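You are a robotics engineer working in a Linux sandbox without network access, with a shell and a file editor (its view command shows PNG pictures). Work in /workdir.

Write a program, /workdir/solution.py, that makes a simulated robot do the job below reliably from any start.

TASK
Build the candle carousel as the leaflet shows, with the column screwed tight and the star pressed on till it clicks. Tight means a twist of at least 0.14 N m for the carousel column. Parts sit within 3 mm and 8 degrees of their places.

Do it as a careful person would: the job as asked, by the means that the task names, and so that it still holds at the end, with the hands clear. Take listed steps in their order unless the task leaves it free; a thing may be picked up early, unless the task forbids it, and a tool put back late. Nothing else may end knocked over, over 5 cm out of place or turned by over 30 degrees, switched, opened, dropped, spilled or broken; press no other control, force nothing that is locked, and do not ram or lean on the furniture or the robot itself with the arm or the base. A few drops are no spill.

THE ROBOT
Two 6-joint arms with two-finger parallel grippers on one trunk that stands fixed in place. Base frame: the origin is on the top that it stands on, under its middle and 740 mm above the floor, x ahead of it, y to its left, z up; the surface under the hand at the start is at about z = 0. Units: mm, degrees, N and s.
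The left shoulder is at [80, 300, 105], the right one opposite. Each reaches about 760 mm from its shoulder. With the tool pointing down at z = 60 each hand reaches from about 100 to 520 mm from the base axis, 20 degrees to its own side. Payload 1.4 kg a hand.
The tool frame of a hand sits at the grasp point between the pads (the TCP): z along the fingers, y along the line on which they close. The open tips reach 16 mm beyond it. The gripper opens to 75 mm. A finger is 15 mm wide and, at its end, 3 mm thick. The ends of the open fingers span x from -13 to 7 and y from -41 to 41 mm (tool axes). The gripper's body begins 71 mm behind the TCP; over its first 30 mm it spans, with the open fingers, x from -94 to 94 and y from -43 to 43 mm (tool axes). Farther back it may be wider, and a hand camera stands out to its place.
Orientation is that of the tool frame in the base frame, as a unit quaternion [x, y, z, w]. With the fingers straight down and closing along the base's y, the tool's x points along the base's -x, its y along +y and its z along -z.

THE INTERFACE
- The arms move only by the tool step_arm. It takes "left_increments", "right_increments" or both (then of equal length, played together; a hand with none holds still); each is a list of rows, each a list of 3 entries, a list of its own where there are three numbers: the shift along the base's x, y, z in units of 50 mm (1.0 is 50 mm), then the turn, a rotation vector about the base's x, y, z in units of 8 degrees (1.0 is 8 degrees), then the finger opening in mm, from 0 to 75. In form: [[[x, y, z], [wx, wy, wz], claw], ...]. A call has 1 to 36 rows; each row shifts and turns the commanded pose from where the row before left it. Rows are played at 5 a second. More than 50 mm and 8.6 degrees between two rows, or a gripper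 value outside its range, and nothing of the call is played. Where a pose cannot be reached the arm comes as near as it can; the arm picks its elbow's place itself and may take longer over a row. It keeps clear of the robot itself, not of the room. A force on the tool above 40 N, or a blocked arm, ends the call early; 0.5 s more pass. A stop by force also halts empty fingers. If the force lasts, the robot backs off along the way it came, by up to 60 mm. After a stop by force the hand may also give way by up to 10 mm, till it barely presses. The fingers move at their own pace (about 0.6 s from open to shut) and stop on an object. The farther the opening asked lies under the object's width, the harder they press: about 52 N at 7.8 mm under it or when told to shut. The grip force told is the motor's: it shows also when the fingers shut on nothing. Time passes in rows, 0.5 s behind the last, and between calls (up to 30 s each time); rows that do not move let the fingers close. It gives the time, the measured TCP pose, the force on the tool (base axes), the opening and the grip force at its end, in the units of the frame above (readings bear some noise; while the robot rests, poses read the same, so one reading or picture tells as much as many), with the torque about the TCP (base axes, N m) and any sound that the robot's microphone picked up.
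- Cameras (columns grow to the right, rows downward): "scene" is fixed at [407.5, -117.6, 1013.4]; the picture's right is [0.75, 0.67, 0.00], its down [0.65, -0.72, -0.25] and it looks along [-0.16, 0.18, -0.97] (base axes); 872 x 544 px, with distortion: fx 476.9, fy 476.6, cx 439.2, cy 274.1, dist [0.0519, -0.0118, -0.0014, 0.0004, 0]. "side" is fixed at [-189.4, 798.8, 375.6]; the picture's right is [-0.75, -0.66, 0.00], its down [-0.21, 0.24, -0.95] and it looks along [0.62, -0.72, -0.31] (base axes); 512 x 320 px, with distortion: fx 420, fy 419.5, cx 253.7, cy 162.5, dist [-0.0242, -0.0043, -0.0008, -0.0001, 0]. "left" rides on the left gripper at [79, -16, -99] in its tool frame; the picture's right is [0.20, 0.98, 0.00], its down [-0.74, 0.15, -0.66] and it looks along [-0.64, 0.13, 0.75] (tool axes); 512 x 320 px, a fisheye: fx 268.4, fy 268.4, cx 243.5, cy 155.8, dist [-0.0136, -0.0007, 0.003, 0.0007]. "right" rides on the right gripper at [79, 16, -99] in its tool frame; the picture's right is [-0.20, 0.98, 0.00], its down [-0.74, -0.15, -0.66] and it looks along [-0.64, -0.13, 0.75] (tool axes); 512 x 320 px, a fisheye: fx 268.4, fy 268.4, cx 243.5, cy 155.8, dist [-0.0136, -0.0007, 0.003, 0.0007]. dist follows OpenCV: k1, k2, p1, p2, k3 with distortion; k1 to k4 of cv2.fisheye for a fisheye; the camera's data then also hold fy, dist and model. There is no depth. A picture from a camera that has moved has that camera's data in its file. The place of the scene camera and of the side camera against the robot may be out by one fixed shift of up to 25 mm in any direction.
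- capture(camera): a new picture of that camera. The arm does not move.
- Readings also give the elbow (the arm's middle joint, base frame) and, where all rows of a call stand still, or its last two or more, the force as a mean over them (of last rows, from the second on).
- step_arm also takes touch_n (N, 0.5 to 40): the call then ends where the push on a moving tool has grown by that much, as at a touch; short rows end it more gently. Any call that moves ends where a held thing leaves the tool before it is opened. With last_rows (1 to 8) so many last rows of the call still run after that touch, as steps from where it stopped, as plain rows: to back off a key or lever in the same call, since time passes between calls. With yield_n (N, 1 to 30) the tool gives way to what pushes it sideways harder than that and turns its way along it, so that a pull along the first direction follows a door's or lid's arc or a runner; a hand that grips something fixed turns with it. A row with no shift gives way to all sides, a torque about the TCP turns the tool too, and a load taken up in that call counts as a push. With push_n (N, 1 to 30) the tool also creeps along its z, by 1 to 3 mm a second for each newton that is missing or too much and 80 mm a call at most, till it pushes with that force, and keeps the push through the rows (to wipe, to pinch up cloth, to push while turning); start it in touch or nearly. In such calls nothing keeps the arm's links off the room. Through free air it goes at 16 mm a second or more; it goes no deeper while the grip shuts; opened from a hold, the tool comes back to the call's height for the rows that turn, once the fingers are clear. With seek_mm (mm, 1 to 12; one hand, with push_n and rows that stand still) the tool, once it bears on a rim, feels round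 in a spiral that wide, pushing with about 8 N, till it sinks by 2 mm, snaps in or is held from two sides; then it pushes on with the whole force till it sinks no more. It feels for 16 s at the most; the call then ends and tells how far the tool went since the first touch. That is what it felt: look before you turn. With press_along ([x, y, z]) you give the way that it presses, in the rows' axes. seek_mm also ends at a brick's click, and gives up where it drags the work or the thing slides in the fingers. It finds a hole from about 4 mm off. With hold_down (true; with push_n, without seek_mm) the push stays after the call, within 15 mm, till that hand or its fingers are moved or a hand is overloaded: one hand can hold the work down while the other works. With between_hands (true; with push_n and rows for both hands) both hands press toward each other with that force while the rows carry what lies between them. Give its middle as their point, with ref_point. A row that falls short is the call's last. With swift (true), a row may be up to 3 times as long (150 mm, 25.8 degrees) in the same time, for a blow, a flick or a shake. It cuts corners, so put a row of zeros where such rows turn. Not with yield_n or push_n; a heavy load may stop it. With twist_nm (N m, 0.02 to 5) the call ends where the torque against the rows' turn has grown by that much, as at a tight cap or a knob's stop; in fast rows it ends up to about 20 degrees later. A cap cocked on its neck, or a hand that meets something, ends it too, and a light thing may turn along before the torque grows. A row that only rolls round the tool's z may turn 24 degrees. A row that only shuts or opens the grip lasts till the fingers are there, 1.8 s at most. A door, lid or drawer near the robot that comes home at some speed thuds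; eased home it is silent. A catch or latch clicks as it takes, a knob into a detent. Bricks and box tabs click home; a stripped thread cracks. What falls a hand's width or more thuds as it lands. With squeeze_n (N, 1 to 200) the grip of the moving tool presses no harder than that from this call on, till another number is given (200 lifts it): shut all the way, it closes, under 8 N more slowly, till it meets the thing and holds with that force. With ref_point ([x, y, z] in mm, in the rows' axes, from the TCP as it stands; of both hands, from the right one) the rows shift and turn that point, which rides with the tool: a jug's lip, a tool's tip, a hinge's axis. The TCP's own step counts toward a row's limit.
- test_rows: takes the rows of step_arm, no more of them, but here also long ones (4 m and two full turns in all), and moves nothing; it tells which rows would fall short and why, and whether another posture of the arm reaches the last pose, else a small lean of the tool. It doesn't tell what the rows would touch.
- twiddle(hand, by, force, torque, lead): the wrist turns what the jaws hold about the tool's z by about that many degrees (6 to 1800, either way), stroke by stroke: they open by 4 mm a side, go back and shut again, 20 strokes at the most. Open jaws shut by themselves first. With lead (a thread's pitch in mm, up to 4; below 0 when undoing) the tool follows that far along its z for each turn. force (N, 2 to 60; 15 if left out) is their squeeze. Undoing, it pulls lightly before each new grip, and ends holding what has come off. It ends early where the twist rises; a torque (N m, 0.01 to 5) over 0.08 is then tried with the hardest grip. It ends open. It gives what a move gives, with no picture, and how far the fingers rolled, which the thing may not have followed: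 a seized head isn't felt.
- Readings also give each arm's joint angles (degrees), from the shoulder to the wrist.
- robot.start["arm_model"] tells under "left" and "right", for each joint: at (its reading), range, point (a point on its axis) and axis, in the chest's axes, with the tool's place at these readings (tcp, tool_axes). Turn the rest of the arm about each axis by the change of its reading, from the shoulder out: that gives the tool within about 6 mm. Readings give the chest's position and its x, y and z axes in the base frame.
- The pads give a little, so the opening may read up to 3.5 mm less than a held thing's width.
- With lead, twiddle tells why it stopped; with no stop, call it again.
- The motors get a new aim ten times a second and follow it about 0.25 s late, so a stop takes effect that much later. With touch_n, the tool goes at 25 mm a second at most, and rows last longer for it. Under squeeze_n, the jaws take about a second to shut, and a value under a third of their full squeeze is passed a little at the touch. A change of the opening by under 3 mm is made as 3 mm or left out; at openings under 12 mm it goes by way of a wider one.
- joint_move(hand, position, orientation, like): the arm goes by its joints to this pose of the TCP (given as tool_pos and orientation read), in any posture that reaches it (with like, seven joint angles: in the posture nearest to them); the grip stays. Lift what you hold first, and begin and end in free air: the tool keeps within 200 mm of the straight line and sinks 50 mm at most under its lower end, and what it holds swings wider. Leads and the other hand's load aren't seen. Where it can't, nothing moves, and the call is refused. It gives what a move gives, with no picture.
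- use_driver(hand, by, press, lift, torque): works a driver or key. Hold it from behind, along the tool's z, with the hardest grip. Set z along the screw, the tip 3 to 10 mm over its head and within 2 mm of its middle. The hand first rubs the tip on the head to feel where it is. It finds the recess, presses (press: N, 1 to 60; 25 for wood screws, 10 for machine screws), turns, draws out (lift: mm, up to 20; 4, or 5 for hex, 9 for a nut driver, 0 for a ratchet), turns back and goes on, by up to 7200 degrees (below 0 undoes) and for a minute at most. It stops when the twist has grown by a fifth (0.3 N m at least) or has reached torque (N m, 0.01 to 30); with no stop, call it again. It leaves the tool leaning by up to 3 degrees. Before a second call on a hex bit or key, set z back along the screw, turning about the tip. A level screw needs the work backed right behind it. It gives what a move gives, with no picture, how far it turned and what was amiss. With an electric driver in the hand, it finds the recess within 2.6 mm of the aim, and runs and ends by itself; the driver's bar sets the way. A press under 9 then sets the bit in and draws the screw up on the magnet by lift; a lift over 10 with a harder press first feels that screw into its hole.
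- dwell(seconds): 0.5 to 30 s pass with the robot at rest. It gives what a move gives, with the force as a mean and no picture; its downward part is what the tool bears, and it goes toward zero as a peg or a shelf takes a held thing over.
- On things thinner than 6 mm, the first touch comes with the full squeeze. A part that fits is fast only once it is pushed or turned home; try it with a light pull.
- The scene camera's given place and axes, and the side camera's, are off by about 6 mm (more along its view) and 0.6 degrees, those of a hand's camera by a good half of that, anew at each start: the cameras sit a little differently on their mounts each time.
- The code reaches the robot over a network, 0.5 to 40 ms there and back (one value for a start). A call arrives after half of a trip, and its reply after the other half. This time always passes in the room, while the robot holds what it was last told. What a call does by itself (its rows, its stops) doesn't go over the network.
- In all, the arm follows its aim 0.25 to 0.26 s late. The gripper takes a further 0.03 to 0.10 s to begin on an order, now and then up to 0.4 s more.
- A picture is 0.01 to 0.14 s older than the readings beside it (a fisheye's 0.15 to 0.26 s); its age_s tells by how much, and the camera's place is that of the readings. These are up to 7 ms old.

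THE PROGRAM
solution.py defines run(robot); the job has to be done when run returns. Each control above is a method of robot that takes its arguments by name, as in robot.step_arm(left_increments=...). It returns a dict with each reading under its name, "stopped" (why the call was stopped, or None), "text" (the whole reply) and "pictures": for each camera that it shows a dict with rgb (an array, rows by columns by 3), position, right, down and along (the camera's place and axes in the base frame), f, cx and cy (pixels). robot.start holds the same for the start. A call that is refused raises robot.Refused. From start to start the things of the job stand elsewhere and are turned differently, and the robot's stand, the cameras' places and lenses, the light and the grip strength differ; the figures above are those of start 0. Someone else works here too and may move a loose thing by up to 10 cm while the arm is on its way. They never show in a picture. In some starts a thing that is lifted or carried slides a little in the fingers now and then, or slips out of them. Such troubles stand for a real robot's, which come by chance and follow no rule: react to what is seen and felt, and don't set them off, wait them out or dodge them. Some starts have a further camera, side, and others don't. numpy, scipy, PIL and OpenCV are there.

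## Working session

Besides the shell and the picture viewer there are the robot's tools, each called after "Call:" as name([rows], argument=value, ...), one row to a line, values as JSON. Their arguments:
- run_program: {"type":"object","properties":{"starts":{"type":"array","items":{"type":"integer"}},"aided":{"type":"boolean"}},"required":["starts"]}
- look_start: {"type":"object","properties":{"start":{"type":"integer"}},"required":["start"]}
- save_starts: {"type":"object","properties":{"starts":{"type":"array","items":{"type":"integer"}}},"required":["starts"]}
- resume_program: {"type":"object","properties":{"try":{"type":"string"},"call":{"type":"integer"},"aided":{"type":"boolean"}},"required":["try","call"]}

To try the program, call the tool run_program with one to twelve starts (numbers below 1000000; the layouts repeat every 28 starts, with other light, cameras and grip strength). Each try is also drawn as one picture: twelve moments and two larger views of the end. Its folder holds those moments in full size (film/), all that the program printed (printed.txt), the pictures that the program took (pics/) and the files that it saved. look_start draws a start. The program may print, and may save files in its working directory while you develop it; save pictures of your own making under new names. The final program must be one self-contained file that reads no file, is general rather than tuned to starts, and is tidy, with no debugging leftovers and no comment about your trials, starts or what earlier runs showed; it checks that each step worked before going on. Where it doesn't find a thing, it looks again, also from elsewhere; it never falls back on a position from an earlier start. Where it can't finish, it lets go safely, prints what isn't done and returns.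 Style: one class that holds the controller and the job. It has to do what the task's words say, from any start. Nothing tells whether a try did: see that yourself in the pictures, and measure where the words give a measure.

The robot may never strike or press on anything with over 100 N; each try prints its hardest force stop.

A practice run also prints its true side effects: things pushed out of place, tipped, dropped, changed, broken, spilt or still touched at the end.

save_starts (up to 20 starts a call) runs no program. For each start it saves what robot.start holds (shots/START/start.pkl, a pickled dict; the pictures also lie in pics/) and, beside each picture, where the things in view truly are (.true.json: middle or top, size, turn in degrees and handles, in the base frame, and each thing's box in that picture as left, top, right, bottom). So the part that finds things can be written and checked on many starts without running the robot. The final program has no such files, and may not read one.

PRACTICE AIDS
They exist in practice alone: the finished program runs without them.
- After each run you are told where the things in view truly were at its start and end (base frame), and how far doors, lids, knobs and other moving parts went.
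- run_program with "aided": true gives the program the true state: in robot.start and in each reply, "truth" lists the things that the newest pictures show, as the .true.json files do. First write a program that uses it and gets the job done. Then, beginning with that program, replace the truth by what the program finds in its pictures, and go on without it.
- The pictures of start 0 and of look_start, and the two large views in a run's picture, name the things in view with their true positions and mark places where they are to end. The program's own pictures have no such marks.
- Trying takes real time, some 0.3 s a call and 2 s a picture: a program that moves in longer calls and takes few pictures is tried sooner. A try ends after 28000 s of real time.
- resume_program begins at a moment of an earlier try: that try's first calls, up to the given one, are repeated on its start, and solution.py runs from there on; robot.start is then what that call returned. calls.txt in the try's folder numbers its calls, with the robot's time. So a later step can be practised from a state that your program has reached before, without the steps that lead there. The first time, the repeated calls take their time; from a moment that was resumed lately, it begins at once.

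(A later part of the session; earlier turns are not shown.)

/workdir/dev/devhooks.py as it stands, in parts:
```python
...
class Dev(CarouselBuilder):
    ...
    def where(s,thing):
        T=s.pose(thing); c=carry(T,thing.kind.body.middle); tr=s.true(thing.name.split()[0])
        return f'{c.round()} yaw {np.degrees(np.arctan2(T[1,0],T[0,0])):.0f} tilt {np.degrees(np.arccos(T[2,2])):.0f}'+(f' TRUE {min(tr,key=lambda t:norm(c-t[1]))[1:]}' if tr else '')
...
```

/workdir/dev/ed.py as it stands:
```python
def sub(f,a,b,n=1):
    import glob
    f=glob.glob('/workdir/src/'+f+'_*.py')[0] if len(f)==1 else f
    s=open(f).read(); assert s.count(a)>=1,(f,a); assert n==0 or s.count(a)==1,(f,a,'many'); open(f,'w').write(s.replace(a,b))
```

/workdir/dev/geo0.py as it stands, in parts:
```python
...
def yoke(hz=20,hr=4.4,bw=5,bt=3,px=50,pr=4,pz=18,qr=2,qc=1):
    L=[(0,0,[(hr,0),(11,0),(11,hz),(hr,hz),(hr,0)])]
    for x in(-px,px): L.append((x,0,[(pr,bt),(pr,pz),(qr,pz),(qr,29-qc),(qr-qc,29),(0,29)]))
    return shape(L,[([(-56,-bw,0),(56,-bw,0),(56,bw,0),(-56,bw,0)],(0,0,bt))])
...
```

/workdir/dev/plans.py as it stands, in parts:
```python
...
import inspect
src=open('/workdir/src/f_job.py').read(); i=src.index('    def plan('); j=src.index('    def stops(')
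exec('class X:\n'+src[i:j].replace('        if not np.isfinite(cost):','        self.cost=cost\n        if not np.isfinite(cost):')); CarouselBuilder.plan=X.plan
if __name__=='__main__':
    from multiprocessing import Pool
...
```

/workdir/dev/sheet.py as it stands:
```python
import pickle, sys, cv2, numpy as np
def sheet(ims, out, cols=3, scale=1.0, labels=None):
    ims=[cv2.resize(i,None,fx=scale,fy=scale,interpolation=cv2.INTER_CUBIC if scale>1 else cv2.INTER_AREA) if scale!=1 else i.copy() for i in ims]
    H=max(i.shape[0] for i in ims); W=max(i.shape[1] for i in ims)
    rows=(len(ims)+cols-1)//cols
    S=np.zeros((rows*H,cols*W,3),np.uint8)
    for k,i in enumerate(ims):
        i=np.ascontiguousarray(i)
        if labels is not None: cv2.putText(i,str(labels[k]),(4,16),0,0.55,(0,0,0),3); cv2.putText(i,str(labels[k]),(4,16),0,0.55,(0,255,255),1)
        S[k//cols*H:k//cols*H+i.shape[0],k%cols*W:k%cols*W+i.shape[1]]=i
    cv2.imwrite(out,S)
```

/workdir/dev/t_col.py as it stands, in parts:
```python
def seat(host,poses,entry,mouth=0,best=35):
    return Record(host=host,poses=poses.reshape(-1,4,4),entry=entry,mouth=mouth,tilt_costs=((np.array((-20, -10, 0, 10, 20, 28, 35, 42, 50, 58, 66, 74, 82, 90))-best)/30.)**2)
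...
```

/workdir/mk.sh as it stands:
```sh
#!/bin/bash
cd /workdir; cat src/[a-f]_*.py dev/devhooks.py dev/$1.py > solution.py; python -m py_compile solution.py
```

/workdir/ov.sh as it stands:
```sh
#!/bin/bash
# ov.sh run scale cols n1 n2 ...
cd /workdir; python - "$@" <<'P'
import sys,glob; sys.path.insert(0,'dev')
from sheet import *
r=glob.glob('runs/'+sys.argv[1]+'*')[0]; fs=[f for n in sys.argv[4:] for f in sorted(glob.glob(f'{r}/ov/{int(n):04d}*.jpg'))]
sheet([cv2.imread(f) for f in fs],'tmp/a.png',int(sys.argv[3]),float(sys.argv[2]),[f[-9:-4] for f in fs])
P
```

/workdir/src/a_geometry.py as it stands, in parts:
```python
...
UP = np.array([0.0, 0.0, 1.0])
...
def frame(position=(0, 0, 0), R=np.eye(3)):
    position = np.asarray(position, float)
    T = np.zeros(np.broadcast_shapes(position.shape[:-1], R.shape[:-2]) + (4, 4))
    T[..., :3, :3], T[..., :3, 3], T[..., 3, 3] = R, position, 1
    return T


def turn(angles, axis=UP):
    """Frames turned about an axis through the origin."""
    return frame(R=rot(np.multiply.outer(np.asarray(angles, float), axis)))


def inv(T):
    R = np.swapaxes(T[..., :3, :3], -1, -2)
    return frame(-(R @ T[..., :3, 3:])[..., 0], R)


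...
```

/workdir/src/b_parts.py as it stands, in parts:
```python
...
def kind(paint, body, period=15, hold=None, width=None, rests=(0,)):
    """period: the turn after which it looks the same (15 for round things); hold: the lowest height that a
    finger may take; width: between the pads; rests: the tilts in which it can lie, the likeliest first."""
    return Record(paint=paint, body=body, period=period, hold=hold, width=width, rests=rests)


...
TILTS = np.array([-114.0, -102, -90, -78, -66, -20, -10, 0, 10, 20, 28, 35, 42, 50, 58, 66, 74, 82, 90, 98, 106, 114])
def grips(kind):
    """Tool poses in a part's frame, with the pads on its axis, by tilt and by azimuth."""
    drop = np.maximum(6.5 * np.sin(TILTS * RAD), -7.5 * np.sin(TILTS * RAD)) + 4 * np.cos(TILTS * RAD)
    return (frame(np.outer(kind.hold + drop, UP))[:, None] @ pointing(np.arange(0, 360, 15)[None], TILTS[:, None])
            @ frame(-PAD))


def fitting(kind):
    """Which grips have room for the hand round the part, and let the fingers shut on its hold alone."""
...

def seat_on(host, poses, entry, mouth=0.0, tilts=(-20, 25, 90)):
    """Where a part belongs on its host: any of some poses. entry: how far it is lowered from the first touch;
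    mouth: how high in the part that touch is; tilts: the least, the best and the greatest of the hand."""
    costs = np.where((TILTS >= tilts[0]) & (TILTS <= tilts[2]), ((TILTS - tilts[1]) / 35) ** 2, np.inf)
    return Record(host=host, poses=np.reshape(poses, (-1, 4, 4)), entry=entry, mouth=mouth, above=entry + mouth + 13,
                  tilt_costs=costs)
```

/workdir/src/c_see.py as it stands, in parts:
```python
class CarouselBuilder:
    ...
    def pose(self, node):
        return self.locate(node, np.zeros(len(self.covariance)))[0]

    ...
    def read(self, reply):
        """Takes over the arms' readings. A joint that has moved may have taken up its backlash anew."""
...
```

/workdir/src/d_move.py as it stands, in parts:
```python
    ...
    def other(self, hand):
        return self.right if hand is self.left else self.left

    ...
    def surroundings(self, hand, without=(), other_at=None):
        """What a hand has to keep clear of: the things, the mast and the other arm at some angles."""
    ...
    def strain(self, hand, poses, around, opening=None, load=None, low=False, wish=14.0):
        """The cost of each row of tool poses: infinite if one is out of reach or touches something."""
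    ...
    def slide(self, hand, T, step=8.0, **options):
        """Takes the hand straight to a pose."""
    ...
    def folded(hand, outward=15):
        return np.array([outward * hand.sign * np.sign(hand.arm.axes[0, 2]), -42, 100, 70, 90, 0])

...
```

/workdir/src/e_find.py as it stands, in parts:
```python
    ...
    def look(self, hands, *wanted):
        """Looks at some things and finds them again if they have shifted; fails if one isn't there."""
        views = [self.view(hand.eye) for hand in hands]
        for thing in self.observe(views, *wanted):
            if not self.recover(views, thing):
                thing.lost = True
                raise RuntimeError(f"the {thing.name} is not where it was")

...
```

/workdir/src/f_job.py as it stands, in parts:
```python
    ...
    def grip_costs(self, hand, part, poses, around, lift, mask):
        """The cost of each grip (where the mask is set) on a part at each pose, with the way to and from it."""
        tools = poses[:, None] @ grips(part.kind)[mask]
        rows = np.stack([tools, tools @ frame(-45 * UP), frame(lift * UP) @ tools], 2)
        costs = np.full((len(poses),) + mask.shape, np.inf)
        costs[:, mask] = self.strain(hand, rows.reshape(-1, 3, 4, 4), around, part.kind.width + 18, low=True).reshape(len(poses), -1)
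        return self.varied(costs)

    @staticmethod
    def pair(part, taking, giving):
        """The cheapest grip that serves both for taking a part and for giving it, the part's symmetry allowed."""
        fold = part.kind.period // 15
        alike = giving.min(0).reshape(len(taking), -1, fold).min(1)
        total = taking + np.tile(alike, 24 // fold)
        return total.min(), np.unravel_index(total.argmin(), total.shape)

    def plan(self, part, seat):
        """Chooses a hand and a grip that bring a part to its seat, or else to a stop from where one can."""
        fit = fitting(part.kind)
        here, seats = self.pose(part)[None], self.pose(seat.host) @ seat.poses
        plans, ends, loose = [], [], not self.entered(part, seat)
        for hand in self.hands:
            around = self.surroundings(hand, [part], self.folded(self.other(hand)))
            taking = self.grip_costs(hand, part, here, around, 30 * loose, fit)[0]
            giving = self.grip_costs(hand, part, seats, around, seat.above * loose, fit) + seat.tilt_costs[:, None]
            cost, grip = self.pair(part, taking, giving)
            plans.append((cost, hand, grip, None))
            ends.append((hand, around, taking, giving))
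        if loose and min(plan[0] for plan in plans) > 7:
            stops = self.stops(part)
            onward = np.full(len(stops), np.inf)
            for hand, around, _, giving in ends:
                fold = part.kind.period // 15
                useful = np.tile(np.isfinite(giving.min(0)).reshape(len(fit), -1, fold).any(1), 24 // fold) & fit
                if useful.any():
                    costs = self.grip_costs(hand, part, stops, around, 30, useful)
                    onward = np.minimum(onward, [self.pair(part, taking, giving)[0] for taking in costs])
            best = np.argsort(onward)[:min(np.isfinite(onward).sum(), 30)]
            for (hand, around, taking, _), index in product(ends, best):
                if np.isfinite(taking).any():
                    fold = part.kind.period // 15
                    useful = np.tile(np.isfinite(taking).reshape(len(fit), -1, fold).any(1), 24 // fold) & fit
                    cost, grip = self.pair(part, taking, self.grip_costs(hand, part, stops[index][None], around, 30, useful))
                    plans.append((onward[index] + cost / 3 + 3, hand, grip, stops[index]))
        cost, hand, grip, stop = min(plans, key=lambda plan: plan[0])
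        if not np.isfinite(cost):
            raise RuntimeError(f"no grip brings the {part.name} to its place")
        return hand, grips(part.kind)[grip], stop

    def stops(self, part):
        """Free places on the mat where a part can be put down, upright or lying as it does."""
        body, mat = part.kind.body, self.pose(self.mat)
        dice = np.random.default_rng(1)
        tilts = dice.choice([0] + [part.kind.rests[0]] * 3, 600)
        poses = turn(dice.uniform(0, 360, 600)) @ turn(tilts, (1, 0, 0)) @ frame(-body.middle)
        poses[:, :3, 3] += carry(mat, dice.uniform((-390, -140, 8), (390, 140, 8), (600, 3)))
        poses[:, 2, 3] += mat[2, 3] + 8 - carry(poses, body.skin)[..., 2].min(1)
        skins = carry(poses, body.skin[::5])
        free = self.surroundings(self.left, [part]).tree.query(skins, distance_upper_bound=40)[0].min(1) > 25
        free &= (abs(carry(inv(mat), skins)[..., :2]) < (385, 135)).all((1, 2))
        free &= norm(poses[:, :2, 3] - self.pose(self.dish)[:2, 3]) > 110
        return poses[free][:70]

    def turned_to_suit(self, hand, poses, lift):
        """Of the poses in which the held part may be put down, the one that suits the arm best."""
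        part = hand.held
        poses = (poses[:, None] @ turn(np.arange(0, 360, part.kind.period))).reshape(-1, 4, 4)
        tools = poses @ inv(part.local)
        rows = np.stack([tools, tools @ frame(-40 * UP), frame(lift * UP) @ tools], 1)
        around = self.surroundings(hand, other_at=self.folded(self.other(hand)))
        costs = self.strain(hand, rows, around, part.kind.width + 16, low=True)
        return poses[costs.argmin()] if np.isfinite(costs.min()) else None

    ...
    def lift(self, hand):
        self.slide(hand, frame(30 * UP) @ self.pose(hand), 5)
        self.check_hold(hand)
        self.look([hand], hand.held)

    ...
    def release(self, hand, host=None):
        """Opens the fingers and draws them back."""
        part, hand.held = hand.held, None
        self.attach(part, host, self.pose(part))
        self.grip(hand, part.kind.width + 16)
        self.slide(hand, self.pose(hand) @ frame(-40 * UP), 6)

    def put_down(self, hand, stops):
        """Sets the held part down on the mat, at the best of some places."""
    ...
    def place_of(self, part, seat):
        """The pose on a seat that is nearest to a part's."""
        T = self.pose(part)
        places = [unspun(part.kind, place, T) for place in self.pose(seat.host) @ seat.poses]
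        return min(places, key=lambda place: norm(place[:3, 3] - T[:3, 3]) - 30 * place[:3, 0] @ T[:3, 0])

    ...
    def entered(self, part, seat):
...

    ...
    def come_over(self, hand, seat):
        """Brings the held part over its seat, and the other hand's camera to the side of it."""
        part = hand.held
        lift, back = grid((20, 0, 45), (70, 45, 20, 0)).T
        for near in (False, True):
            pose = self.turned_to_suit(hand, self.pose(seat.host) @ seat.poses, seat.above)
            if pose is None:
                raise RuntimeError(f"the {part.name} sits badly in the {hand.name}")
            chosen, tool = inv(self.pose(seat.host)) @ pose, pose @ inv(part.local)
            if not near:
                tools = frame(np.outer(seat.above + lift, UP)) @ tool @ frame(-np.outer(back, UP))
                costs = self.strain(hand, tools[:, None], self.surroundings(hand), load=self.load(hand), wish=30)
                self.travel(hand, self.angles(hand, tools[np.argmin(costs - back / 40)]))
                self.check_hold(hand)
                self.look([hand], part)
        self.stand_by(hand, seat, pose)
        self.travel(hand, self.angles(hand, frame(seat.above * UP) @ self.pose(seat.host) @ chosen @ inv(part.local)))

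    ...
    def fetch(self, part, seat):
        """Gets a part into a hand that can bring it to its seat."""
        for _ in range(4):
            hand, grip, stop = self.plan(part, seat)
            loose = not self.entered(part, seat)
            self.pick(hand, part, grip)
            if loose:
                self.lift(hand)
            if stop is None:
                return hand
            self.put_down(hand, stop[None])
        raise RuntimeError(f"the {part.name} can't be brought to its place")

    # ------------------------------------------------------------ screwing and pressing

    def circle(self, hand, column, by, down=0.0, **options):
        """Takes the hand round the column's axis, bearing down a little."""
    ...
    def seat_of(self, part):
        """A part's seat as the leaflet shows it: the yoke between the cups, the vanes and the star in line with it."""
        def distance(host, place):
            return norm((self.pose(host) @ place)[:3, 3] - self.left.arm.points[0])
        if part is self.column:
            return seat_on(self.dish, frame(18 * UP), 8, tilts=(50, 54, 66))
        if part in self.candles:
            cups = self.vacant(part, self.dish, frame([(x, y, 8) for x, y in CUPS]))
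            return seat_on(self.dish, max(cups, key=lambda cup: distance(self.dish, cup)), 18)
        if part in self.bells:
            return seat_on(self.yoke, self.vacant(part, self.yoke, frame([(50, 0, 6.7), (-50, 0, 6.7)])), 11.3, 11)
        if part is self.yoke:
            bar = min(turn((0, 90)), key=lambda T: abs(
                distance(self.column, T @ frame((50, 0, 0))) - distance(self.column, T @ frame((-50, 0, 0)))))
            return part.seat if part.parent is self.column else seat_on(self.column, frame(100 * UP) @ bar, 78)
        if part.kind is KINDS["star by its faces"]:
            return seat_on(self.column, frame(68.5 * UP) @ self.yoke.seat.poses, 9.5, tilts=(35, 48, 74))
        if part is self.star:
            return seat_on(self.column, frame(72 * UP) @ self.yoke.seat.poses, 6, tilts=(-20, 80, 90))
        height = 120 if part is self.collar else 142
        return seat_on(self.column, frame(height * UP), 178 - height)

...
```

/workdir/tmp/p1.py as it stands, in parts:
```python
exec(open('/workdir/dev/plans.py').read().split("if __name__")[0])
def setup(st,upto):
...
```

```bash
cd /workdir; python - <<'P'
exec(open('dev/ed.py').read())
sub('b','''def seat_on(host, poses, entry, mouth=0.0, tilts=(-20, 25, 90)):
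    """Where a part belongs on its host: any of some poses. entry: how far it is lowered from the first touch;
    mouth: how high in the part that touch is; tilts: the least, the best and the greatest of the hand."""
    costs = np.where((TILTS >= tilts[0]) & (TILTS <= tilts[2]), ((TILTS - tilts[1]) / 35) ** 2, np.inf)
    return Record(host=host, poses=np.reshape(poses, (-1, 4, 4)), entry=entry, mouth=mouth, above=entry + mouth + 13,
                  tilt_costs=costs)''','''def seat_on(host, poses, entry, mouth=0.0, tilts=(-20, 25, 90), costs=0.0):
    """Where a part belongs on its host: any of some poses, each at a cost.

    entry: how far it is lowered from the first touch; mouth: how high in the part that touch is;
    tilts: the least, the best and the greatest of the hand.
    """
    poses = np.reshape(poses, (-1, 4, 4))
    tilt_costs = np.where((TILTS >= tilts[0]) & (TILTS <= tilts[2]), ((TILTS - tilts[1]) / 35) ** 2, np.inf)
    return Record(host=host, poses=poses, costs=costs + np.zeros(len(poses)), tilt_costs=tilt_costs,
                  entry=entry, mouth=mouth, above=entry + mouth + 13)''')
sub('f','''            return seat_on(self.column, frame(72 * UP) @ self.yoke.seat.poses, 6, tilts=(-20, 80, 90))''',
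'''            spins = np.array([0, -15, 15, -30, 30])
            return seat_on(self.column, frame(72 * UP) @ self.yoke.seat.poses @ turn(spins), 6,
                           tilts=(-20, 80, 90), costs=abs(spins) / 25)''')
sub('f','''    def pair(part, taking, giving):
        """The cheapest grip that serves both for taking a part and for giving it, the part's symmetry allowed."""
        fold = part.kind.period // 15
        alike = giving.min(0).reshape(len(taking), -1, fold).min(1)
        total = taking + np.tile(alike, 24 // fold)
        return total.min(), np.unravel_index(total.argmin(), total.shape)
''','''    def alike(costs, period):
        """For each grip, its least cost at any of the poses when the part may be turned by its period."""
        return np.tile(costs.min(0).reshape(len(TILTS), -1, period // 15).min(1), 360 // period)
''')
src=open('src/f_job.py').read(); i=src.index('    def plan('); j=src.index('    def stops(')
new='''    def plan(self, part, seat):
        """Chooses a hand and a grip that bring a part to its seat, or else to a stop from where one can."""
        fit, loose, plans, ends = fitting(part.kind), not self.entered(part, seat), [], []
        here, period = self.pose(part)[None], part.kind.period if loose else 360
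        seats = self.pose(seat.host) @ seat.poses if loose else self.place_of(part, seat)[None]
        for hand in self.hands:
            around = self.surroundings(hand, [part], self.folded(self.other(hand)))
            taking = self.grip_costs(hand, part, here, around, 30 * loose, fit)[0]
            giving = self.grip_costs(hand, part, seats, around, seat.above * loose, fit)
            giving = self.alike(giving + seat.costs[:len(seats), None, None], period) + seat.tilt_costs[:, None]
            plans.append((taking + giving, hand, None))
            ends.append((hand, around, taking, giving))
        if min(plan[0].min() for plan in plans) > 7:
            stops = self.stops(part) if loose else seats @ turn(np.arange(-75, 76, 15))
            onward = np.min([(self.grip_costs(hand, part, stops, around, 30 * loose, fit & np.isfinite(giving)) + giving).min((1, 2))
                             for hand, around, _, giving in ends], 0)
            for (hand, around, taking, _), index in product(ends, np.argsort(onward)[:min(np.isfinite(onward).sum(), 30)]):
                useful = fit & np.isfinite(self.alike(taking[None], period))
                leaving = self.alike(self.grip_costs(hand, part, stops[[index]], around, 30 * loose, useful), period)
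                plans.append((onward[index] + (taking + leaving) / 3 + 3, hand, stops[index]))
        costs, hand, stop = min(plans, key=lambda plan: plan[0].min())
        if np.isinf(costs.min()):
            raise RuntimeError(f"no grip brings the {part.name} to its place")
        return hand, grips(part.kind).reshape(-1, 4, 4)[costs.argmin()], stop

'''
open('src/f_job.py','w').write(src[:i]+new+src[j:])
sub('f','''        costs[:, mask] = self.strain(hand, rows.reshape(-1, 3, 4, 4), around, part.kind.width + 18, low=True).reshape(len(poses), -1)
''','''        if mask.any():
            costs[:, mask] = self.strain(hand, rows, around, part.kind.width + 18, low=True)
''')
sub('f','''    def turned_to_suit(self, hand, poses, lift):''','''    def turned_to_suit(self, hand, poses, lift, costs=0.0):''')
sub('f','''        poses = (poses[:, None] @ turn(np.arange(0, 360, part.kind.period))).reshape(-1, 4, 4)
        tools = poses @ inv(part.local)
        rows = np.stack([tools, tools @ frame(-40 * UP), frame(lift * UP) @ tools], 1)
        around = self.surroundings(hand, other_at=self.folded(self.other(hand)))
        costs = self.strain(hand, rows, around, part.kind.width + 16, low=True)
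        return poses[costs.argmin()] if np.isfinite(costs.min()) else None''','''        poses = poses @ turn(np.arange(0, 360, part.kind.period))[:, None]
        tools = poses @ inv(part.local)
        rows = np.stack([tools, tools @ frame(-40 * UP), frame(lift * UP) @ tools], 2)
        around = self.surroundings(hand, other_at=self.folded(self.other(hand)))
        costs = costs + self.strain(hand, rows, around, part.kind.width + 16, low=True)
        return poses.reshape(-1, 4, 4)[costs.argmin()] if np.isfinite(costs.min()) else None''')
sub('f',"self.turned_to_suit(hand, self.pose(seat.host) @ seat.poses, seat.above)","self.turned_to_suit(hand, self.pose(seat.host) @ seat.poses, seat.above, seat.costs)")
sub('f','''            if loose:
                self.lift(hand)
            if stop is None:
                return hand
            self.put_down(hand, stop[None])''','''            if loose:
                self.lift(hand)
            if stop is None:
                return hand
            if loose:
                self.put_down(hand, stop[None])
            else:
                self.slide(hand, stop @ inv(part.local), 4, free=False)
                self.release(hand, seat.host)
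                self.look([hand], part)''')
sub('dev/plans.py',"""src[i:j].replace('        if not np.isfinite(cost):','        self.cost=cost\\n        if not np.isfinite(cost):')""","""src[i:j].replace('        if np.isinf(costs.min()):','        self.cost=costs.min()\\n        if np.isinf(costs.min()):')""")
P
grep -n "def strain" -A12 src/d_move.py | head -3; time python dev/plans.py
```

```text
68:    def strain(self, hand, poses, around, opening=None, load=None, low=False, wish=14.0):
69-        """The cost of each row of tool poses: infinite if one is out of reach or touches something."""
70-        q = self.angles(hand, poses)
0 col:r50 can:r42 can:l10 can:l10 can:l28 yok:l35 bel:l35 bel:r28 col:l28 whe:r42 sta:l-78>r82 sta:r50
1 col:l50 can:r42 can:l10 can:r42 can:l28 yok:l42 bel:r28 bel:r28 col:l35 whe:r35 sta:l90 sta:r50
2 col:r50 can:r42 can:l10 can:l10 can:l28 yok:l28 bel:r28 bel:l35 col:l28 whe:l42 sta:l82 sta:r50
3 col:l50 can:r35 can:l20 can:r28 can:l28 yok:l50>l35 bel:r20 bel:r20 col:r42 whe:r35 sta:l82 sta:r50
4 col:l50 can:r42 can:r35 can:l10 can:l28 yok:l35 bel:l28 bel:r28 col:l35 whe:r35 sta:l82 sta:l50
5 col:r50 can:r50 can:l10 can:l28 can:l28 yok:l35 bel:r28 bel:l42 col:l35 whe:l35 sta:l-78>r82 sta:r50
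6 col:l50 can:r42 can:r35 can:l10 can:l28 yok:l35 bel:l42 bel:r28 col:r35 whe:r28 sta:l82 sta:l58
7 col:l50 can:r42 can:r28 can:l10 can:r42 yok:l42 bel:r28 bel:l35 col:l28 whe:r28 sta:l90 sta:r50
8 col:l50 can:r42 can:l10 can:r28 can:r42 yok:l35 bel:r20 bel:l35 col:r50 whe:r35 sta:l82 sta:r50
9 col:r50 can:r58 can:l10 can:l10 can:l28 yok:l28 bel:l42 bel:l28 col:l28 whe:l35 sta:l82 sta:r50
10 col:l50 can:r42 can:r28 can:l10 can:l28 yok:l35 bel:r28 bel:l50 col:r42 whe:r35 sta:l106>l82 sta:r50
11 col:r50 can:r42 can:l10 can:l28 can:l28 yok:r50>l35 bel:l35 bel:r28 col:l35 whe:r42 sta:l106>l82 sta:r50
12 col:r50 can:r42 can:l10 can:l10 can:l28 yok:l28 bel:l35 bel:l42 col:l28 whe:l42 sta:l-78>r82 sta:r50
13 col:r50 can:r42 can:l10 can:l10 can:l28 yok:l35 bel:l35 bel:l35 col:l28 whe:r42 sta:l82 sta:r50
14 col:l50 can:r42 can:r35 can:l10 can:l28 yok:l35 bel:l28 bel:l35 col:l35 whe:r35 sta:l82 sta:r50
15 col:r50 can:r50 can:l10 can:l10 can:l28 yok:l35 bel:l28 bel:l42 col:l28 whe:l42 sta:l82(7) sta:r50
16 col:r50 can:r42 can:l10 can:l10 can:l28 yok:l35 bel:l35 bel:l42 col:l35 whe:l42 sta:l82 sta:r50
17 col:l50 can:r42 can:r35 can:l10 can:l28 yok:r28 bel:r28 bel:r28 col:l35 whe:r35 sta:l-66>r82 sta:l50
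18 col:l50 can:r42 can:l10 can:r42 can:l28 yok:l35 bel:r28 bel:r35 col:l35 whe:r35 sta:l-90>l82 sta:r50
19 col:r50 can:l10 can:l10 can:l10 can:l28 yok:l28 bel:l35 bel:r35 col:l35 whe:l35 sta:l82 sta:r58
20 col:r50 can:r50 can:l10 can:l10 can:l28 yok:l28 bel:l35 bel:r35 col:l28 whe:l42 sta:l82 sta:r50
21 col:l50 can:r42 can:r35 can:l10 can:l28 yok:l35 bel:l35 bel:r28 col:l35 whe:r35 sta:l82 sta:r50
22 col:r50 can:r42 can:l10 can:l10 can:l28 yok:l35 bel:l42 bel:l50 col:l28 whe:l35 sta:l114>r82 sta:r50
23 col:l50 can:r42 can:r35 can:l10 can:l28 yok:l35 bel:l50 bel:r28 col:l35 whe:r35 sta:l90 sta:r50
24 col:r50 can:r42 can:l10 can:l28 can:l28 yok:l35 bel:l35 bel:r35 col:l28 whe:l50 sta:l-90>l82 sta:r50
25 col:r50 can:r58 can:l10 can:l10 can:l28 yok:l28 bel:l42 bel:l35 col:l35 whe:l42 sta:l-90>l82 sta:r50
26 col:r50 can:r42 can:r50 can:l10 can:l28 yok:l42 bel:l42 bel:l20 col:l28 whe:r42 sta:l114>r82 sta:r58
27 col:l50 can:r42 can:r35 can:l28 can:l28 yok:l35 bel:l35 bel:r28 col:l28 whe:r35 sta:l-90>l82 sta:r50
real	1m20.177s
user	2m4.613s
sys	0m3.051s
```

```bash
cd /workdir; ./mk.sh t_all
```

```text
(no output)
```

Call:
run_program(starts=[9,11,0,24], aided=true)

```text
start 9: the program ran to its end; ended at 2337 s after 829 calls; force stops 0; side effects: none; picture: runs/032_start9/film.png
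truly, at the start (base frame, mm): carousel dish middle [290.0, 150.0, 21.0], turned -90.0 degrees; short red candle middle [220.0, 466.0, 51.0], turned -90.0 degrees; short red candle middle [220.0, 422.0, 51.0], turned -90.0 degrees; short red candle middle [220.0, 378.0, 51.0], turned -90.0 degrees; short red candle middle [220.0, 334.0, 51.0], turned -90.0 degrees; bell yoke middle [134.0, -11.0, 22.0], turned -154.0 degrees; chime bell middle [157.0, -238.0, 20.0], turned 51.0 degrees; chime bell middle [265.0, 8.0, 20.0], turned -30.0 degrees; carousel collar middle [384.0, 308.0, 19.0], turned -91.0 degrees; vane wheel middle [362.0, -192.0, 20.0], turned -164.0 degrees; carousel column middle [380.0, 5.0, 97.0], turned -90.0 degrees; top star middle [326.0, 312.0, 15.0], turned 89.0 degrees; carousel leaflet middle [550.0, 377.0, 133.0], turned -89.0 degrees; blue prep board middle [290.0, 150.0, 4.0], turned -90.0 degrees; candle rack middle [220.0, 400.0, 18.0], turned -90.0 degrees
truly, at the end (base frame, mm): carousel dish middle [291.0, 150.0, 21.0], turned -90.0 degrees; short red candle middle [247.0, 194.0, 54.0], turned 164.0 degrees; short red candle middle [247.0, 106.0, 54.0], turned 91.0 degrees; short red candle middle [334.0, 194.0, 54.0], turned -165.0 degrees; short red candle middle [334.0, 107.0, 54.0], turned -90.0 degrees; bell yoke middle [291.0, 151.0, 137.0], turned -92.0 degrees; chime bell middle [293.0, 201.0, 139.0], turned 117.0 degrees; chime bell middle [258.0, 159.0, 28.0], turned -102.0 degrees; carousel collar middle [384.0, 308.0, 19.0], turned -91.0 degrees; vane wheel middle [362.0, -192.0, 20.0], turned -164.0 degrees; carousel column middle [291.0, 150.0, 111.0], turned -76.0 degrees; top star middle [326.0, 312.0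, 15.0], turned 89.0 degrees; candle rack middle [220.0, 399.0, 18.0], turned -90.0 degrees; blue prep board middle [290.0, 150.0, 4.0], turned -90.0 degrees; carousel leaflet middle [550.0, 377.0, 133.0], turned -89.0 degrees
bell: the bell is not where it was
bell: the bell is not where it was
bell: the bell can't be found
bell: the bell is not where it was
bell: the bell is not where it was
bell: the bell is not where it was
bell: the bell can't be found
Stopped: the bell can't be mounted
Not done: the wheel is not mounted, the star is not mounted, the collar is not mounted, the bell is not mounted

start 11: the program ran to its end; ended at 1272 s after 670 calls; force stops 0; side effects: none; picture: runs/032_start11/film.png
truly, at the start (base frame, mm): carousel dish middle [344.0, 90.0, 21.0], turned -22.0 degrees; short red candle middle [252.0, 409.0, 51.0], turned -89.0 degrees; short red candle middle [253.0, 365.0, 51.0], turned -89.0 degrees; short red candle middle [254.0, 321.0, 51.0], turned -89.0 degrees; short red candle middle [255.0, 277.0, 51.0], turned -89.0 degrees; bell yoke middle [254.0, -338.0, 11.0], turned 3.0 degrees; chime bell middle [196.0, -214.0, 20.0], turned 40.0 degrees; chime bell middle [190.0, 17.0, 20.0], turned 98.0 degrees; carousel collar middle [390.0, 271.0, 19.0], turned -116.0 degrees; vane wheel middle [442.0, -210.0, 20.0], turned 161.0 degrees; carousel column middle [421.0, -49.0, 97.0], turned -89.0 degrees; top star middle [441.0, 244.0, 15.0], turned 86.0 degrees; candle rack middle [253.0, 343.0, 18.0], turned -89.0 degrees; carousel leaflet middle [600.0, 337.0, 133.0], turned -91.0 degrees; blue prep board middle [328.0, 94.0, 4.0], turned -89.0 degrees
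truly, at the end (base frame, mm): carousel dish middle [345.0, 90.0, 21.0], turned -23.0 degrees; short red candle middle [321.0, 148.0, 54.0], turned 159.0 degrees; short red candle middle [288.0, 67.0, 54.0], turned -122.0 degrees; short red candle middle [402.0, 114.0, 54.0], turned -69.0 degrees; short red candle middle [369.0, 33.0, 54.0], turned -113.0 degrees; bell yoke middle [345.0, 90.0, 137.0], turned 67.0 degrees; chime bell middle [364.0, 136.0, 141.0], turned 76.0 degrees; chime bell middle [326.0, 44.0, 141.0], turned 75.0 degrees; carousel collar middle [346.0, 90.0, 153.0], turned -141.0 degrees; vane wheel middle [346.0, 90.0, 176.0], turned -158.0 degrees; carousel column middle [345.0, 90.0, 111.0], turned -64.0 degrees; top star middle [345.0, 90.0, 215.0], turned 67.0 degrees; candle rack middle [253.0, 341.0, 18.0], turned -89.0 degrees; blue prep board middle [328.0, 94.0, 4.0], turned -89.0 degrees; carousel leaflet middle [600.0, 337.0, 133.0], turned -91.0 degrees
column: the right hand was held up: stopped in row 9 (right hand): the held thing left the tool; the commanded pose is now the measured one
The carousel is built.

start 0: the program ran to its end; ended at 1402 s after 755 calls; force stops 0; side effects: none; picture: runs/032_start0/film.png
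truly, at the start (base frame, mm): carousel dish middle [316.0, 99.0, 21.0], turned -78.0 degrees; short red candle middle [270.0, 416.0, 51.0], turned -90.0 degrees; short red candle middle [270.0, 372.0, 51.0], turned -90.0 degrees; short red candle middle [270.0, 328.0, 51.0], turned -90.0 degrees; short red candle middle [270.0, 284.0, 51.0], turned -90.0 degrees; bell yoke middle [259.0, -118.0, 23.0], turned -17.0 degrees; chime bell middle [216.0, -197.0, 20.0], turned 78.0 degrees; chime bell middle [374.0, -283.0, 20.0], turned -86.0 degrees; carousel collar middle [379.0, 306.0, 19.0], turned 54.0 degrees; vane wheel middle [496.0, -212.0, 19.0], turned 115.0 degrees; carousel column middle [430.0, -45.0, 97.0], turned -90.0 degrees; top star middle [328.0, 465.0, 15.0], turned -45.0 degrees; candle rack middle [270.0, 350.0, 18.0], turned -90.0 degrees; carousel leaflet middle [600.0, 301.0, 133.0], turned -89.0 degrees; blue prep board middle [340.0, 100.0, 4.0], turned -90.0 degrees
truly, at the end (base frame, mm): carousel dish middle [317.0, 100.0, 21.0], turned -80.0 degrees; short red candle middle [266.0, 136.0, 54.0], turned -159.0 degrees; short red candle middle [352.0, 151.0, 54.0], turned -154.0 degrees; short red candle middle [281.0, 50.0, 54.0], turned -124.0 degrees; short red candle middle [367.0, 64.0, 54.0], turned -111.0 degrees; bell yoke middle [317.0, 100.0, 137.0], turned 10.0 degrees; chime bell middle [367.0, 109.0, 141.0], turned 156.0 degrees; chime bell middle [268.0, 91.0, 141.0], turned -12.0 degrees; carousel collar middle [317.0, 100.0, 153.0], turned 20.0 degrees; vane wheel middle [317.0, 100.0, 176.0], turned 176.0 degrees; carousel column middle [317.0, 100.0, 111.0], turned -60.0 degrees; top star middle [317.0, 100.0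, 215.0], turned -171.0 degrees; candle rack middle [269.0, 349.0, 18.0], turned -90.0 degrees; blue prep board middle [340.0, 100.0, 4.0], turned -90.0 degrees; carousel leaflet middle [600.0, 301.0, 133.0], turned -89.0 degrees
yoke: the left hand was held up: stopped in row 6 (left hand): the held thing left the tool; the commanded pose is now the measured one
yoke: the left hand was held up: stopped in row 8 (left hand): the held thing left the tool; the commanded pose is now the measured one
star: the right hand was held up: out of reach
The carousel is built.

start 24: the program ran to its end; ended at 2474 s after 974 calls; force stops 0; side effects: none; picture: runs/032_start24/film.png
truly, at the start (base frame, mm): carousel dish middle [357.0, 120.0, 21.0], turned 70.0 degrees; short red candle middle [270.0, 416.0, 51.0], turned -90.0 degrees; short red candle middle [270.0, 372.0, 51.0], turned -90.0 degrees; short red candle middle [270.0, 328.0, 51.0], turned -90.0 degrees; short red candle middle [270.0, 284.0, 51.0], turned -90.0 degrees; bell yoke middle [194.0, -79.0, 23.0], turned -164.0 degrees; chime bell middle [240.0, -252.0, 20.0], turned 149.0 degrees; chime bell middle [367.0, -44.0, 20.0], turned 147.0 degrees; carousel collar middle [331.0, 314.0, 19.0], turned 52.0 degrees; vane wheel middle [367.0, -270.0, 20.0], turned 53.0 degrees; carousel column middle [430.0, -45.0, 97.0], turned -90.0 degrees; top star middle [403.0, 316.0, 15.0], turned -90.0 degrees; candle rack middle [270.0, 350.0, 18.0], turned -90.0 degrees; carousel leaflet middle [588.0, 300.0, 133.0], turned -90.0 degrees; blue prep board middle [340.0, 100.0, 4.0], turned -90.0 degrees
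truly, at the end (base frame, mm): carousel dish middle [361.0, 117.0, 21.0], turned 71.0 degrees; short red candle middle [334.0, 173.0, 54.0], turned -178.0 degrees; short red candle middle [305.0, 90.0, 54.0], turned -97.0 degrees; short red candle middle [417.0, 144.0, 54.0], turned -63.0 degrees; short red candle middle [388.0, 61.0, 54.0], turned -114.0 degrees; bell yoke middle [361.0, 118.0, 137.0], turned -106.0 degrees; chime bell middle [375.0, 166.0, 141.0], turned -151.0 degrees; chime bell middle [350.0, 74.0, 148.0], turned 162.0 degrees; carousel collar middle [331.0, 314.0, 19.0], turned 52.0 degrees; vane wheel middle [367.0, -270.0, 20.0], turned 53.0 degrees; carousel column middle [361.0, 117.0, 111.0], turned -65.0 degrees; top star middle [403.0, 315.0, 15.0], turned -90.0 degrees; candle rack middle [270.0, 349.0, 18.0], turned -89.0 degrees; blue prep board middle [341.0, 100.0, 4.0], turned -90.0 degrees
bell 2: the bell 2 is not where it was
bell 2: the bell 2 is not where it was
bell 2: the bell 2 can't be found
bell 2: the bell 2 is not where it was
bell 2: the bell 2 can't be found
bell 2: the bell 2 can't be found
bell 2: the bell 2 is not where it was
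bell 2: the bell 2 can't be found
bell 2: the bell 2 can't be found
Stopped: the bell 2 can't be mounted
Not done: the wheel is not mounted, the star is not mounted, the collar is not mounted, the bell 2 is not mounted
```

```bash
cd /workdir; awk '/CHECKPOINT bell2_0/{p=1} p' runs/032_start9/log.txt | sed 's/\.0\([] ,]\)/\1/g; s/  */ /g' | cut -c1-190 | head -120
```

```text
 446 208 CHECKPOINT bell2_0 call 446
 446 208 > mount bell 2
 446 208 > find bell 2
 449 208 look mat:0.86/240 sur 2
 449 212 hunt bell 2 right False [0.24 0.19 0.23 0.18 0.41] [ 154. -237. 20.] yaw -0 tilt 2 TRUE ([157, -238, 20], 51, 0)
 452 213 look mat:0.84/102 sur 4
 452 218 hunt bell 2 left True [0.64 0.47 0.61 0.26 0.29] [ 154. -236. 21.] yaw -0 tilt 2 TRUE ([157, -238, 20], 51, 0)
 452 218 plan bell 2 left tilt 42 stop None
 452 218 > pick left hand bell 2
 455 219 recover bell 2 True [0.72 0.72 0.72] 132 moved [ 1.1 -0.3 -0.4] [ 0.4 -0.4 0.4]
 455 219 look bell 2:0.72/132 sur 1
 457 220 look bell 2:0.72/151 sur 0
 461 220 trim [-1.2 -2.5 -4.2 0.2 0. -0.1] -> [-0.2 -0.9 0.4 0.2 0.1 -0. ] 3
 462 220 look bell 2:0.69/161 sur 0
 463 220 grip bell 2 gap 12.7 pad in part [-0. 1.6 21.6]
 463 220 > lift left hand
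 465 220 look bell 2:0.62/124 wheel:0.40/129 sur 2
 465 220 > come_over left hand
 467 221 look bell 2:0.63/124 candle:0.34/9 sur 3
 470 222 look dish:0.69/158 yoke:0.47/312 candle 3:0.17/7 sur 3
 470 222 offset [-0.1 -0.3 0.3] rot [-0.4 -1.6 -0.9] F [('yoke', [290, 150, 137], -91, 2)]
 471 222 > insert left hand
 473 223 look yoke:0.51/384 bell 2:0.62/173 candle 3:0.14/7 sur 4
 473 223 offset [-1.7 -2.1 31.3] rot [ 0.8 0. -0. ] F [ 1.1 -0.4 0.4] [('bell', [293, 196, 174], 111, 3), ('bell', [289, 100, 140], -28, 2)]
 475 223 trim [-7.5 7.2 -5.1 -0.7 -1.6 -0. ] -> [-0.4 -0.8 0.3 -0.5 -0.9 -0.1] 2
 477 224 look yoke:0.51/334 bell 2:0.56/182 sur 2
 477 224 offset [ 1.6 1.8 17. ] rot [-0.3 -0.2 -0. ] F [ 0.8 0.2 -1. ] [('bell', [291, 201, 160], 111, 2), ('bell', [289, 100, 140], -28, 2)]
 478 224 trim [-0.9 -2.2 0.3 -0.5 -0.9 0. ] -> [-0.4 0.2 -1. 0.1 -0.5 0.2] 1
 480 225 look yoke:0.52/356 bell 2:0.61/184 sur 2
 480 225 offset [-0.9 2. 19.9] rot [-0.9 0.4 0. ] F [-1.3 -0.6 -0.7] [('bell', [289, 199, 163], 111, 2), ('bell', [289, 100, 140], -28, 2)]
 480 225 trim [ 0.3 0.9 -0.9 0.1 -0.7 0. ] -> 0
 483 226 look yoke:0.55/299 bell 2:0.58/177 sur 5
 483 226 offset [ 0.2 -0.2 4.5] rot [ 1.8 0.4 -0. ] F [ 0.3 1.1 -0.9] [('bell', [294, 199, 147], 111, 3), ('bell', [288, 100, 141], -30, 1)]
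 483 226 > lower left hand
 486 227 look yoke:0.28/252 bell 2:0.56/176 bell:0.13/220 sur 1
 486 227 offset [ 0.7 0.8 -2. ] rot [-0.6 -0.9 -0. ] F [-0.2 -1.6 1.8] [('bell', [292, 200, 141], 113, 2), ('bell', [241, 134, 68], 178, 115)]
 489 228 look yoke:0.29/259 bell 2:0.56/170 bell:0.17/223 sur 2
 489 228 offset [ 1.8 0.1 -2.6] rot [ 0.1 -1.6 0. ] F [-1.1 -0.8 -0.3] [('bell', [293, 201, 139], 115, 2), ('bell', [258, 159, 28], -102, 122)]
 489 228 > release left hand yoke
 493 229 look yoke:0.41/223 bell 2:0.46/205 bell:0.15/216 sur 4
 493 229 offset [ 1.4 -0.5 -2.2] rot [-0.1 -0.2 -0. ] F [('bell', [292, 201, 139], 116, 4), ('bell', [258, 159, 28], -102, 122)]
 493 229 > mount bell 2
 493 229 > find bell 2
 497 230 look bell 2:0.62/105 bell:0.12/63 sur 2
 497 230 plan bell 2 left tilt 35 stop None
 497 230 > pick left hand bell 2
 500 231 recover bell 2 True [0.47 0.47 0.47] 129 moved [-0.7 0.2 0. ] [-0.1 0.7 -0.1]
 500 232 look bell 2:0.53/129 bell:0.10/105 sur 3
 502 232 look bell 2:0.49/156 bell:0.08/112 column:0.36/192 sur 3
 504 232 trim [ 2. 0.4 -1.9 0.1 -0.3 0. ] -> [-0.5 0.9 0.3 -0.1 -0.3 0.1] 1
 505 233 look bell 2:0.51/165 candle 4:0.11/7 bell:0.12/120 sur 2
 506 233 grip bell 2 gap 12.7 pad in part [-0. -1.6 21.8]
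 509 234 look dish:0.53/444 yoke:0.60/236 bell:0.18/234 sur 8
 509 234 offset [-0.1 -0.3 0.5] rot [-0.5 2.4 -0.8] F [('yoke', [291, 150, 137], -91, 3)]
 509 234 > lower left hand
 512 235 look yoke:0.54/242 bell 2:0.48/176 bell:0.14/236 sur 32
 512 235 offset [ 0.2 -0.6 0. ] rot [ 0.4 -1. 0. ] F [-0.1 -1.8 0.7] [('bell', [291, 200, 139], 117, 2), ('bell', [258, 159, 28], -102, 122)]
 512 235 > release left hand yoke
 516 236 look yoke:0.58/202 bell 2:0.58/204 bell:0.16/221 sur 6
 516 236 offset [-0.1 -0.2 0. ] rot [ 0.2 -0.1 0. ] F [('bell', [292, 200, 139], 117, 4), ('bell', [258, 159, 28], -102, 122)]
 516 236 > inspect
 520 236 look dish:0.55/462 bell 2:0.40/78 bell:0.16/83 yoke:0.62/110 candle 4:0.36/58 candle 3:0.49/52 candle 2:0.49/46 candle:0.43/41 column:0.45/195 sur 5 AMISS bell
 520 236 offset [ 0.1 0.1 -0.1] rot [-0.1 0.1 0. ] F [('column', [291, 150, 111], -76, 0)]
 520 237 recover bell False [0.16 0.17 0.16] 81 moved [0. 0. 0.] [0. 0. 0.]
 523 237 look dish:0.57/494 bell 2:0.51/58 bell:0.16/86 yoke:0.54/67 candle 4:0.69/40 candle 3:0.62/49 candle 2:0.55/16 candle:0.61/44 column:0.51/155 sur 6 AMISS bell
 523 237 offset [ 0.1 0.1 -0.1] rot [-0.1 0.1 0. ] F [('column', [291, 150, 111], -76, 0)]
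 523 238 recover bell False [0.25 0.28 0.25] 87 moved [0. 0. 0.] [0. 0. 0.]
 523 238 CHECKPOINT bell_2 call 523
 523 238 > mount bell
 523 238 > find bell
 526 238 look bell:0.10/103 candle 3:0.40/48 sur 3 AMISS bell
 526 239 recover bell False [0.1 0.09 0.1 ] 101 moved [0. 0. 0.] [0. 0. 0.]
 526 239 > find yoke
 528 239 look yoke:0.64/111 candle 2:0.39/25 column:0.39/205 sur 4
 531 240 look bell:0.15/103 sur 6 AMISS bell
 531 241 recover bell False [0.21 0.15 0.16] 103 moved [0. 0. 0.] [0. 0. 0.]
 531 243 hunt bell right False [0.43 0.3 0.45 0.08 0.36] [283. 104. 145.] yaw -1 tilt 4 TRUE ([292, 200, 139], 117, 4)
 531 243 > overview
 541 257 hunt bell scene False [0.4 0.32 0.24 0.46 0.09] [283. 104. 145.] yaw -1 tilt 4 TRUE ([292, 200, 139], 117, 4)
 544 268 look sur 0 AMISS bell
 544 268 recover bell False [0. 0. 0.] 0 moved [0. 0. 0.] [0. 0. 0.]
 544 271 hunt bell right False [0.14 0.41 0.29 0.27 0.3 ] [283. 104. 145.] yaw -1 tilt 4 TRUE ([292, 200, 139], 117, 4)
 546 271 look sur 0 AMISS bell
 546 272 recover bell False [0. 0. 0.] 0 moved [0. 0. 0.] [0. 0. 0.]
 546 275 hunt bell right False [0.1 0.12 0.23 0.31 0.29] [283. 104. 145.] yaw -1 tilt 4 TRUE ([292, 200, 139], 117, 4)
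 548 275 look sur 0 AMISS bell
 548 275 recover bell False [0. 0. 0.] 0 moved [0. 0. 0.] [0. 0. 0.]
 548 279 hunt bell right False [0.14 0.11 0.36 0.19 0.32] [283. 104. 145.] yaw -1 tilt 4 TRUE ([292, 200, 139], 117, 4)
 550 281 look bell 2:0.11/10 sur 6 AMISS bell
 550 282 recover bell False [0. 0. 0.] 0 moved [0. 0. 0.] [0. 0. 0.]
 550 285 hunt bell right False [0.39 0.44 0.45 0.19 0.09] [283. 104. 145.] yaw -0 tilt 4 TRUE ([292, 200, 139], 117, 4)
 553 287 look bell:0.08/60 sur 7 AMISS bell
 553 287 recover bell False [0.08 0.09 0.09] 59 moved [0. 0. 0.] [0. 0. 0.]
 553 291 hunt bell left False [0.26 0.35 0.24 0.26 0.31] [283. 104. 145.] yaw -1 tilt 4 TRUE ([292, 200, 139], 117, 4)
 555 292 look bell:0.13/149 candle 3:0.30/91 sur 7 AMISS bell
 555 293 recover bell False [0.14 0.15 0.24] 142 moved [0. 0. 0.] [0. 0. 0.]
 555 295 hunt bell left False [0.32 0.05 0.19 0.06 0.22] [283. 104. 146.] yaw -1 tilt 4 TRUE ([292, 200, 139], 117, 4)
 557 296 look bell:0.11/109 sur 5 AMISS bell
 557 297 recover bell False [0.1 0.2 0.09] 78 moved [0. 0. 0.] [0. 0. 0.]
 557 299 hunt bell left False [0.37 0.37 0.36 0.3 0.32] [282. 104. 146.] yaw -1 tilt 4 TRUE ([292, 200, 139], 117, 4)
 560 300 look bell:0.10/30 dish:0.26/399 candle 2:0.05/22 candle 3:0.18/111 candle 4:0.09/78 column:0.14/267 sur 12 AMISS bell
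 560 300 recover bell True [0.11 0.32 0.21] 23 moved [-0.1 0.3 -1.8] [-5.5 -0.4 0.7]
 560 301 plan bell right tilt 42 stop None
 560 301 > pick right hand bell
 563 301 recover bell False [0.24 0.22 0.28] 130 moved [0. 0. 0.] [0. 0. 0.]
 563 302 look bell:0.26/132 mat:0.39/250 dish:0.25/220 candle:0.13/56 candle 2:0.05/9 candle 4:0.07/52 bell 2:0.18/83 yoke:0.24/99 column:0.09/134 sur 9 AMISS bell
 563 302 recover bell False [0.24 0.23 0.27] 130 moved [0. 0. 0.] [0. 0. 0.]
 563 302 !! RuntimeError('the bell is not where it was') 
 563 302 > back_off
 563 302 > mount bell
 563 302 > find bell
 567 303 look bell:0.12/102 candle 3:0.32/51 sur 6 AMISS bell
 567 303 recover bell False [0.1 0.1 0.14] 107 moved [0. 0. 0.] [0. 0. 0.]
 567 303 > find yoke
 569 304 look yoke:0.61/110 candle 3:0.40/50 sur 4
 572 304 look bell:0.16/107 sur 4 AMISS bell
 572 305 recover bell False [0.24 0.25 0.26] 105 moved [0. 0. 0.] [0. 0. 0.]
 572 306 hunt bell right False [0.27 0.31 0.21 0.33 0.16] [282. 106. 144.] yaw 0 tilt 10 TRUE ([292, 200, 139], 117, 4)
 572 306 > overview
 582 322 hunt bell scene False [0.38 0.33 0.25 0.25 0.08] [282. 106. 144.] yaw 0 tilt 10 TRUE ([292, 200, 139], 117, 4)
```

```bash
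cd /workdir; grep -n CHECKPOINT runs/032_start9/log.txt runs/032_start24/log.txt | grep -i bell
```

```text
runs/032_start9/log.txt:288: 396   196  CHECKPOINT bell_0 call 396
runs/032_start9/log.txt:330: 446   208  CHECKPOINT bell2_0 call 446
runs/032_start9/log.txt:397: 523   238  CHECKPOINT bell_2 call 523
runs/032_start24/log.txt:303: 474   163  CHECKPOINT bell_0 call 474
runs/032_start24/log.txt:343: 525   181  CHECKPOINT bell2_0 call 525
```

```bash
cd /workdir; ls runs/032_start9/ov | awk '$0>="0480" && $0<"0494"' | tr '\n' ' '; ./ov.sh 032_start9 0.75 2 481 482 484 485; sed -n '/^ *48[0-9] /p' runs/032_start9/moves.txt | cut -c1-200; sed -n 481,490p runs/032_start9/calls.txt | cut -c1-200
```

```text
0480r.jpg 0482l.jpg 0483r.jpg 0485l.jpg 0486r.jpg 0488l.jpg 0489r.jpg 0492l.jpg 0493r.jpg 481 l 7 want [-0.06  2.47  1.52 -1.17 -0.04 -0.05] miss [-0.29 -0.16  0.   -0.22 -0.32 -0.26] b [-0.35  0.52 -0.47  0.16 -0.1  -0.18] f [0.85 0.75 0.6  0.73 0.49 0.55] ex 0.0
484 l 4 want [ 1.98 -3.09  3.93 -2.93  3.22  3.39] miss [ 0.06 -0.14  0.08 -0.4   0.64 -0.38] b [-0.35  0.52 -0.48  0.16 -0.1  -0.18] f [0.85 0.75 0.6  0.73 0.49 0.55] ex 0.0
487 l 2 want [ 0.87  0.38 -0.24  0.45  1.51  2.94] miss [-0.06  0.1   0.07 -0.32  0.64 -0.37] b [-0.35  0.52 -0.48  0.16 -0.1  -0.18] f [0.85 0.75 0.6  0.73 0.49 0.55] ex 0.0
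481 976.6 s step_arm
482 976.7 s capture
483 976.7 s capture
484 979.3 s step_arm
485 979.3 s capture
486 979.4 s capture
487 982.0 s step_arm
488 982.0 s capture
489 982.0 s capture
490 984.0 s step_arm
```

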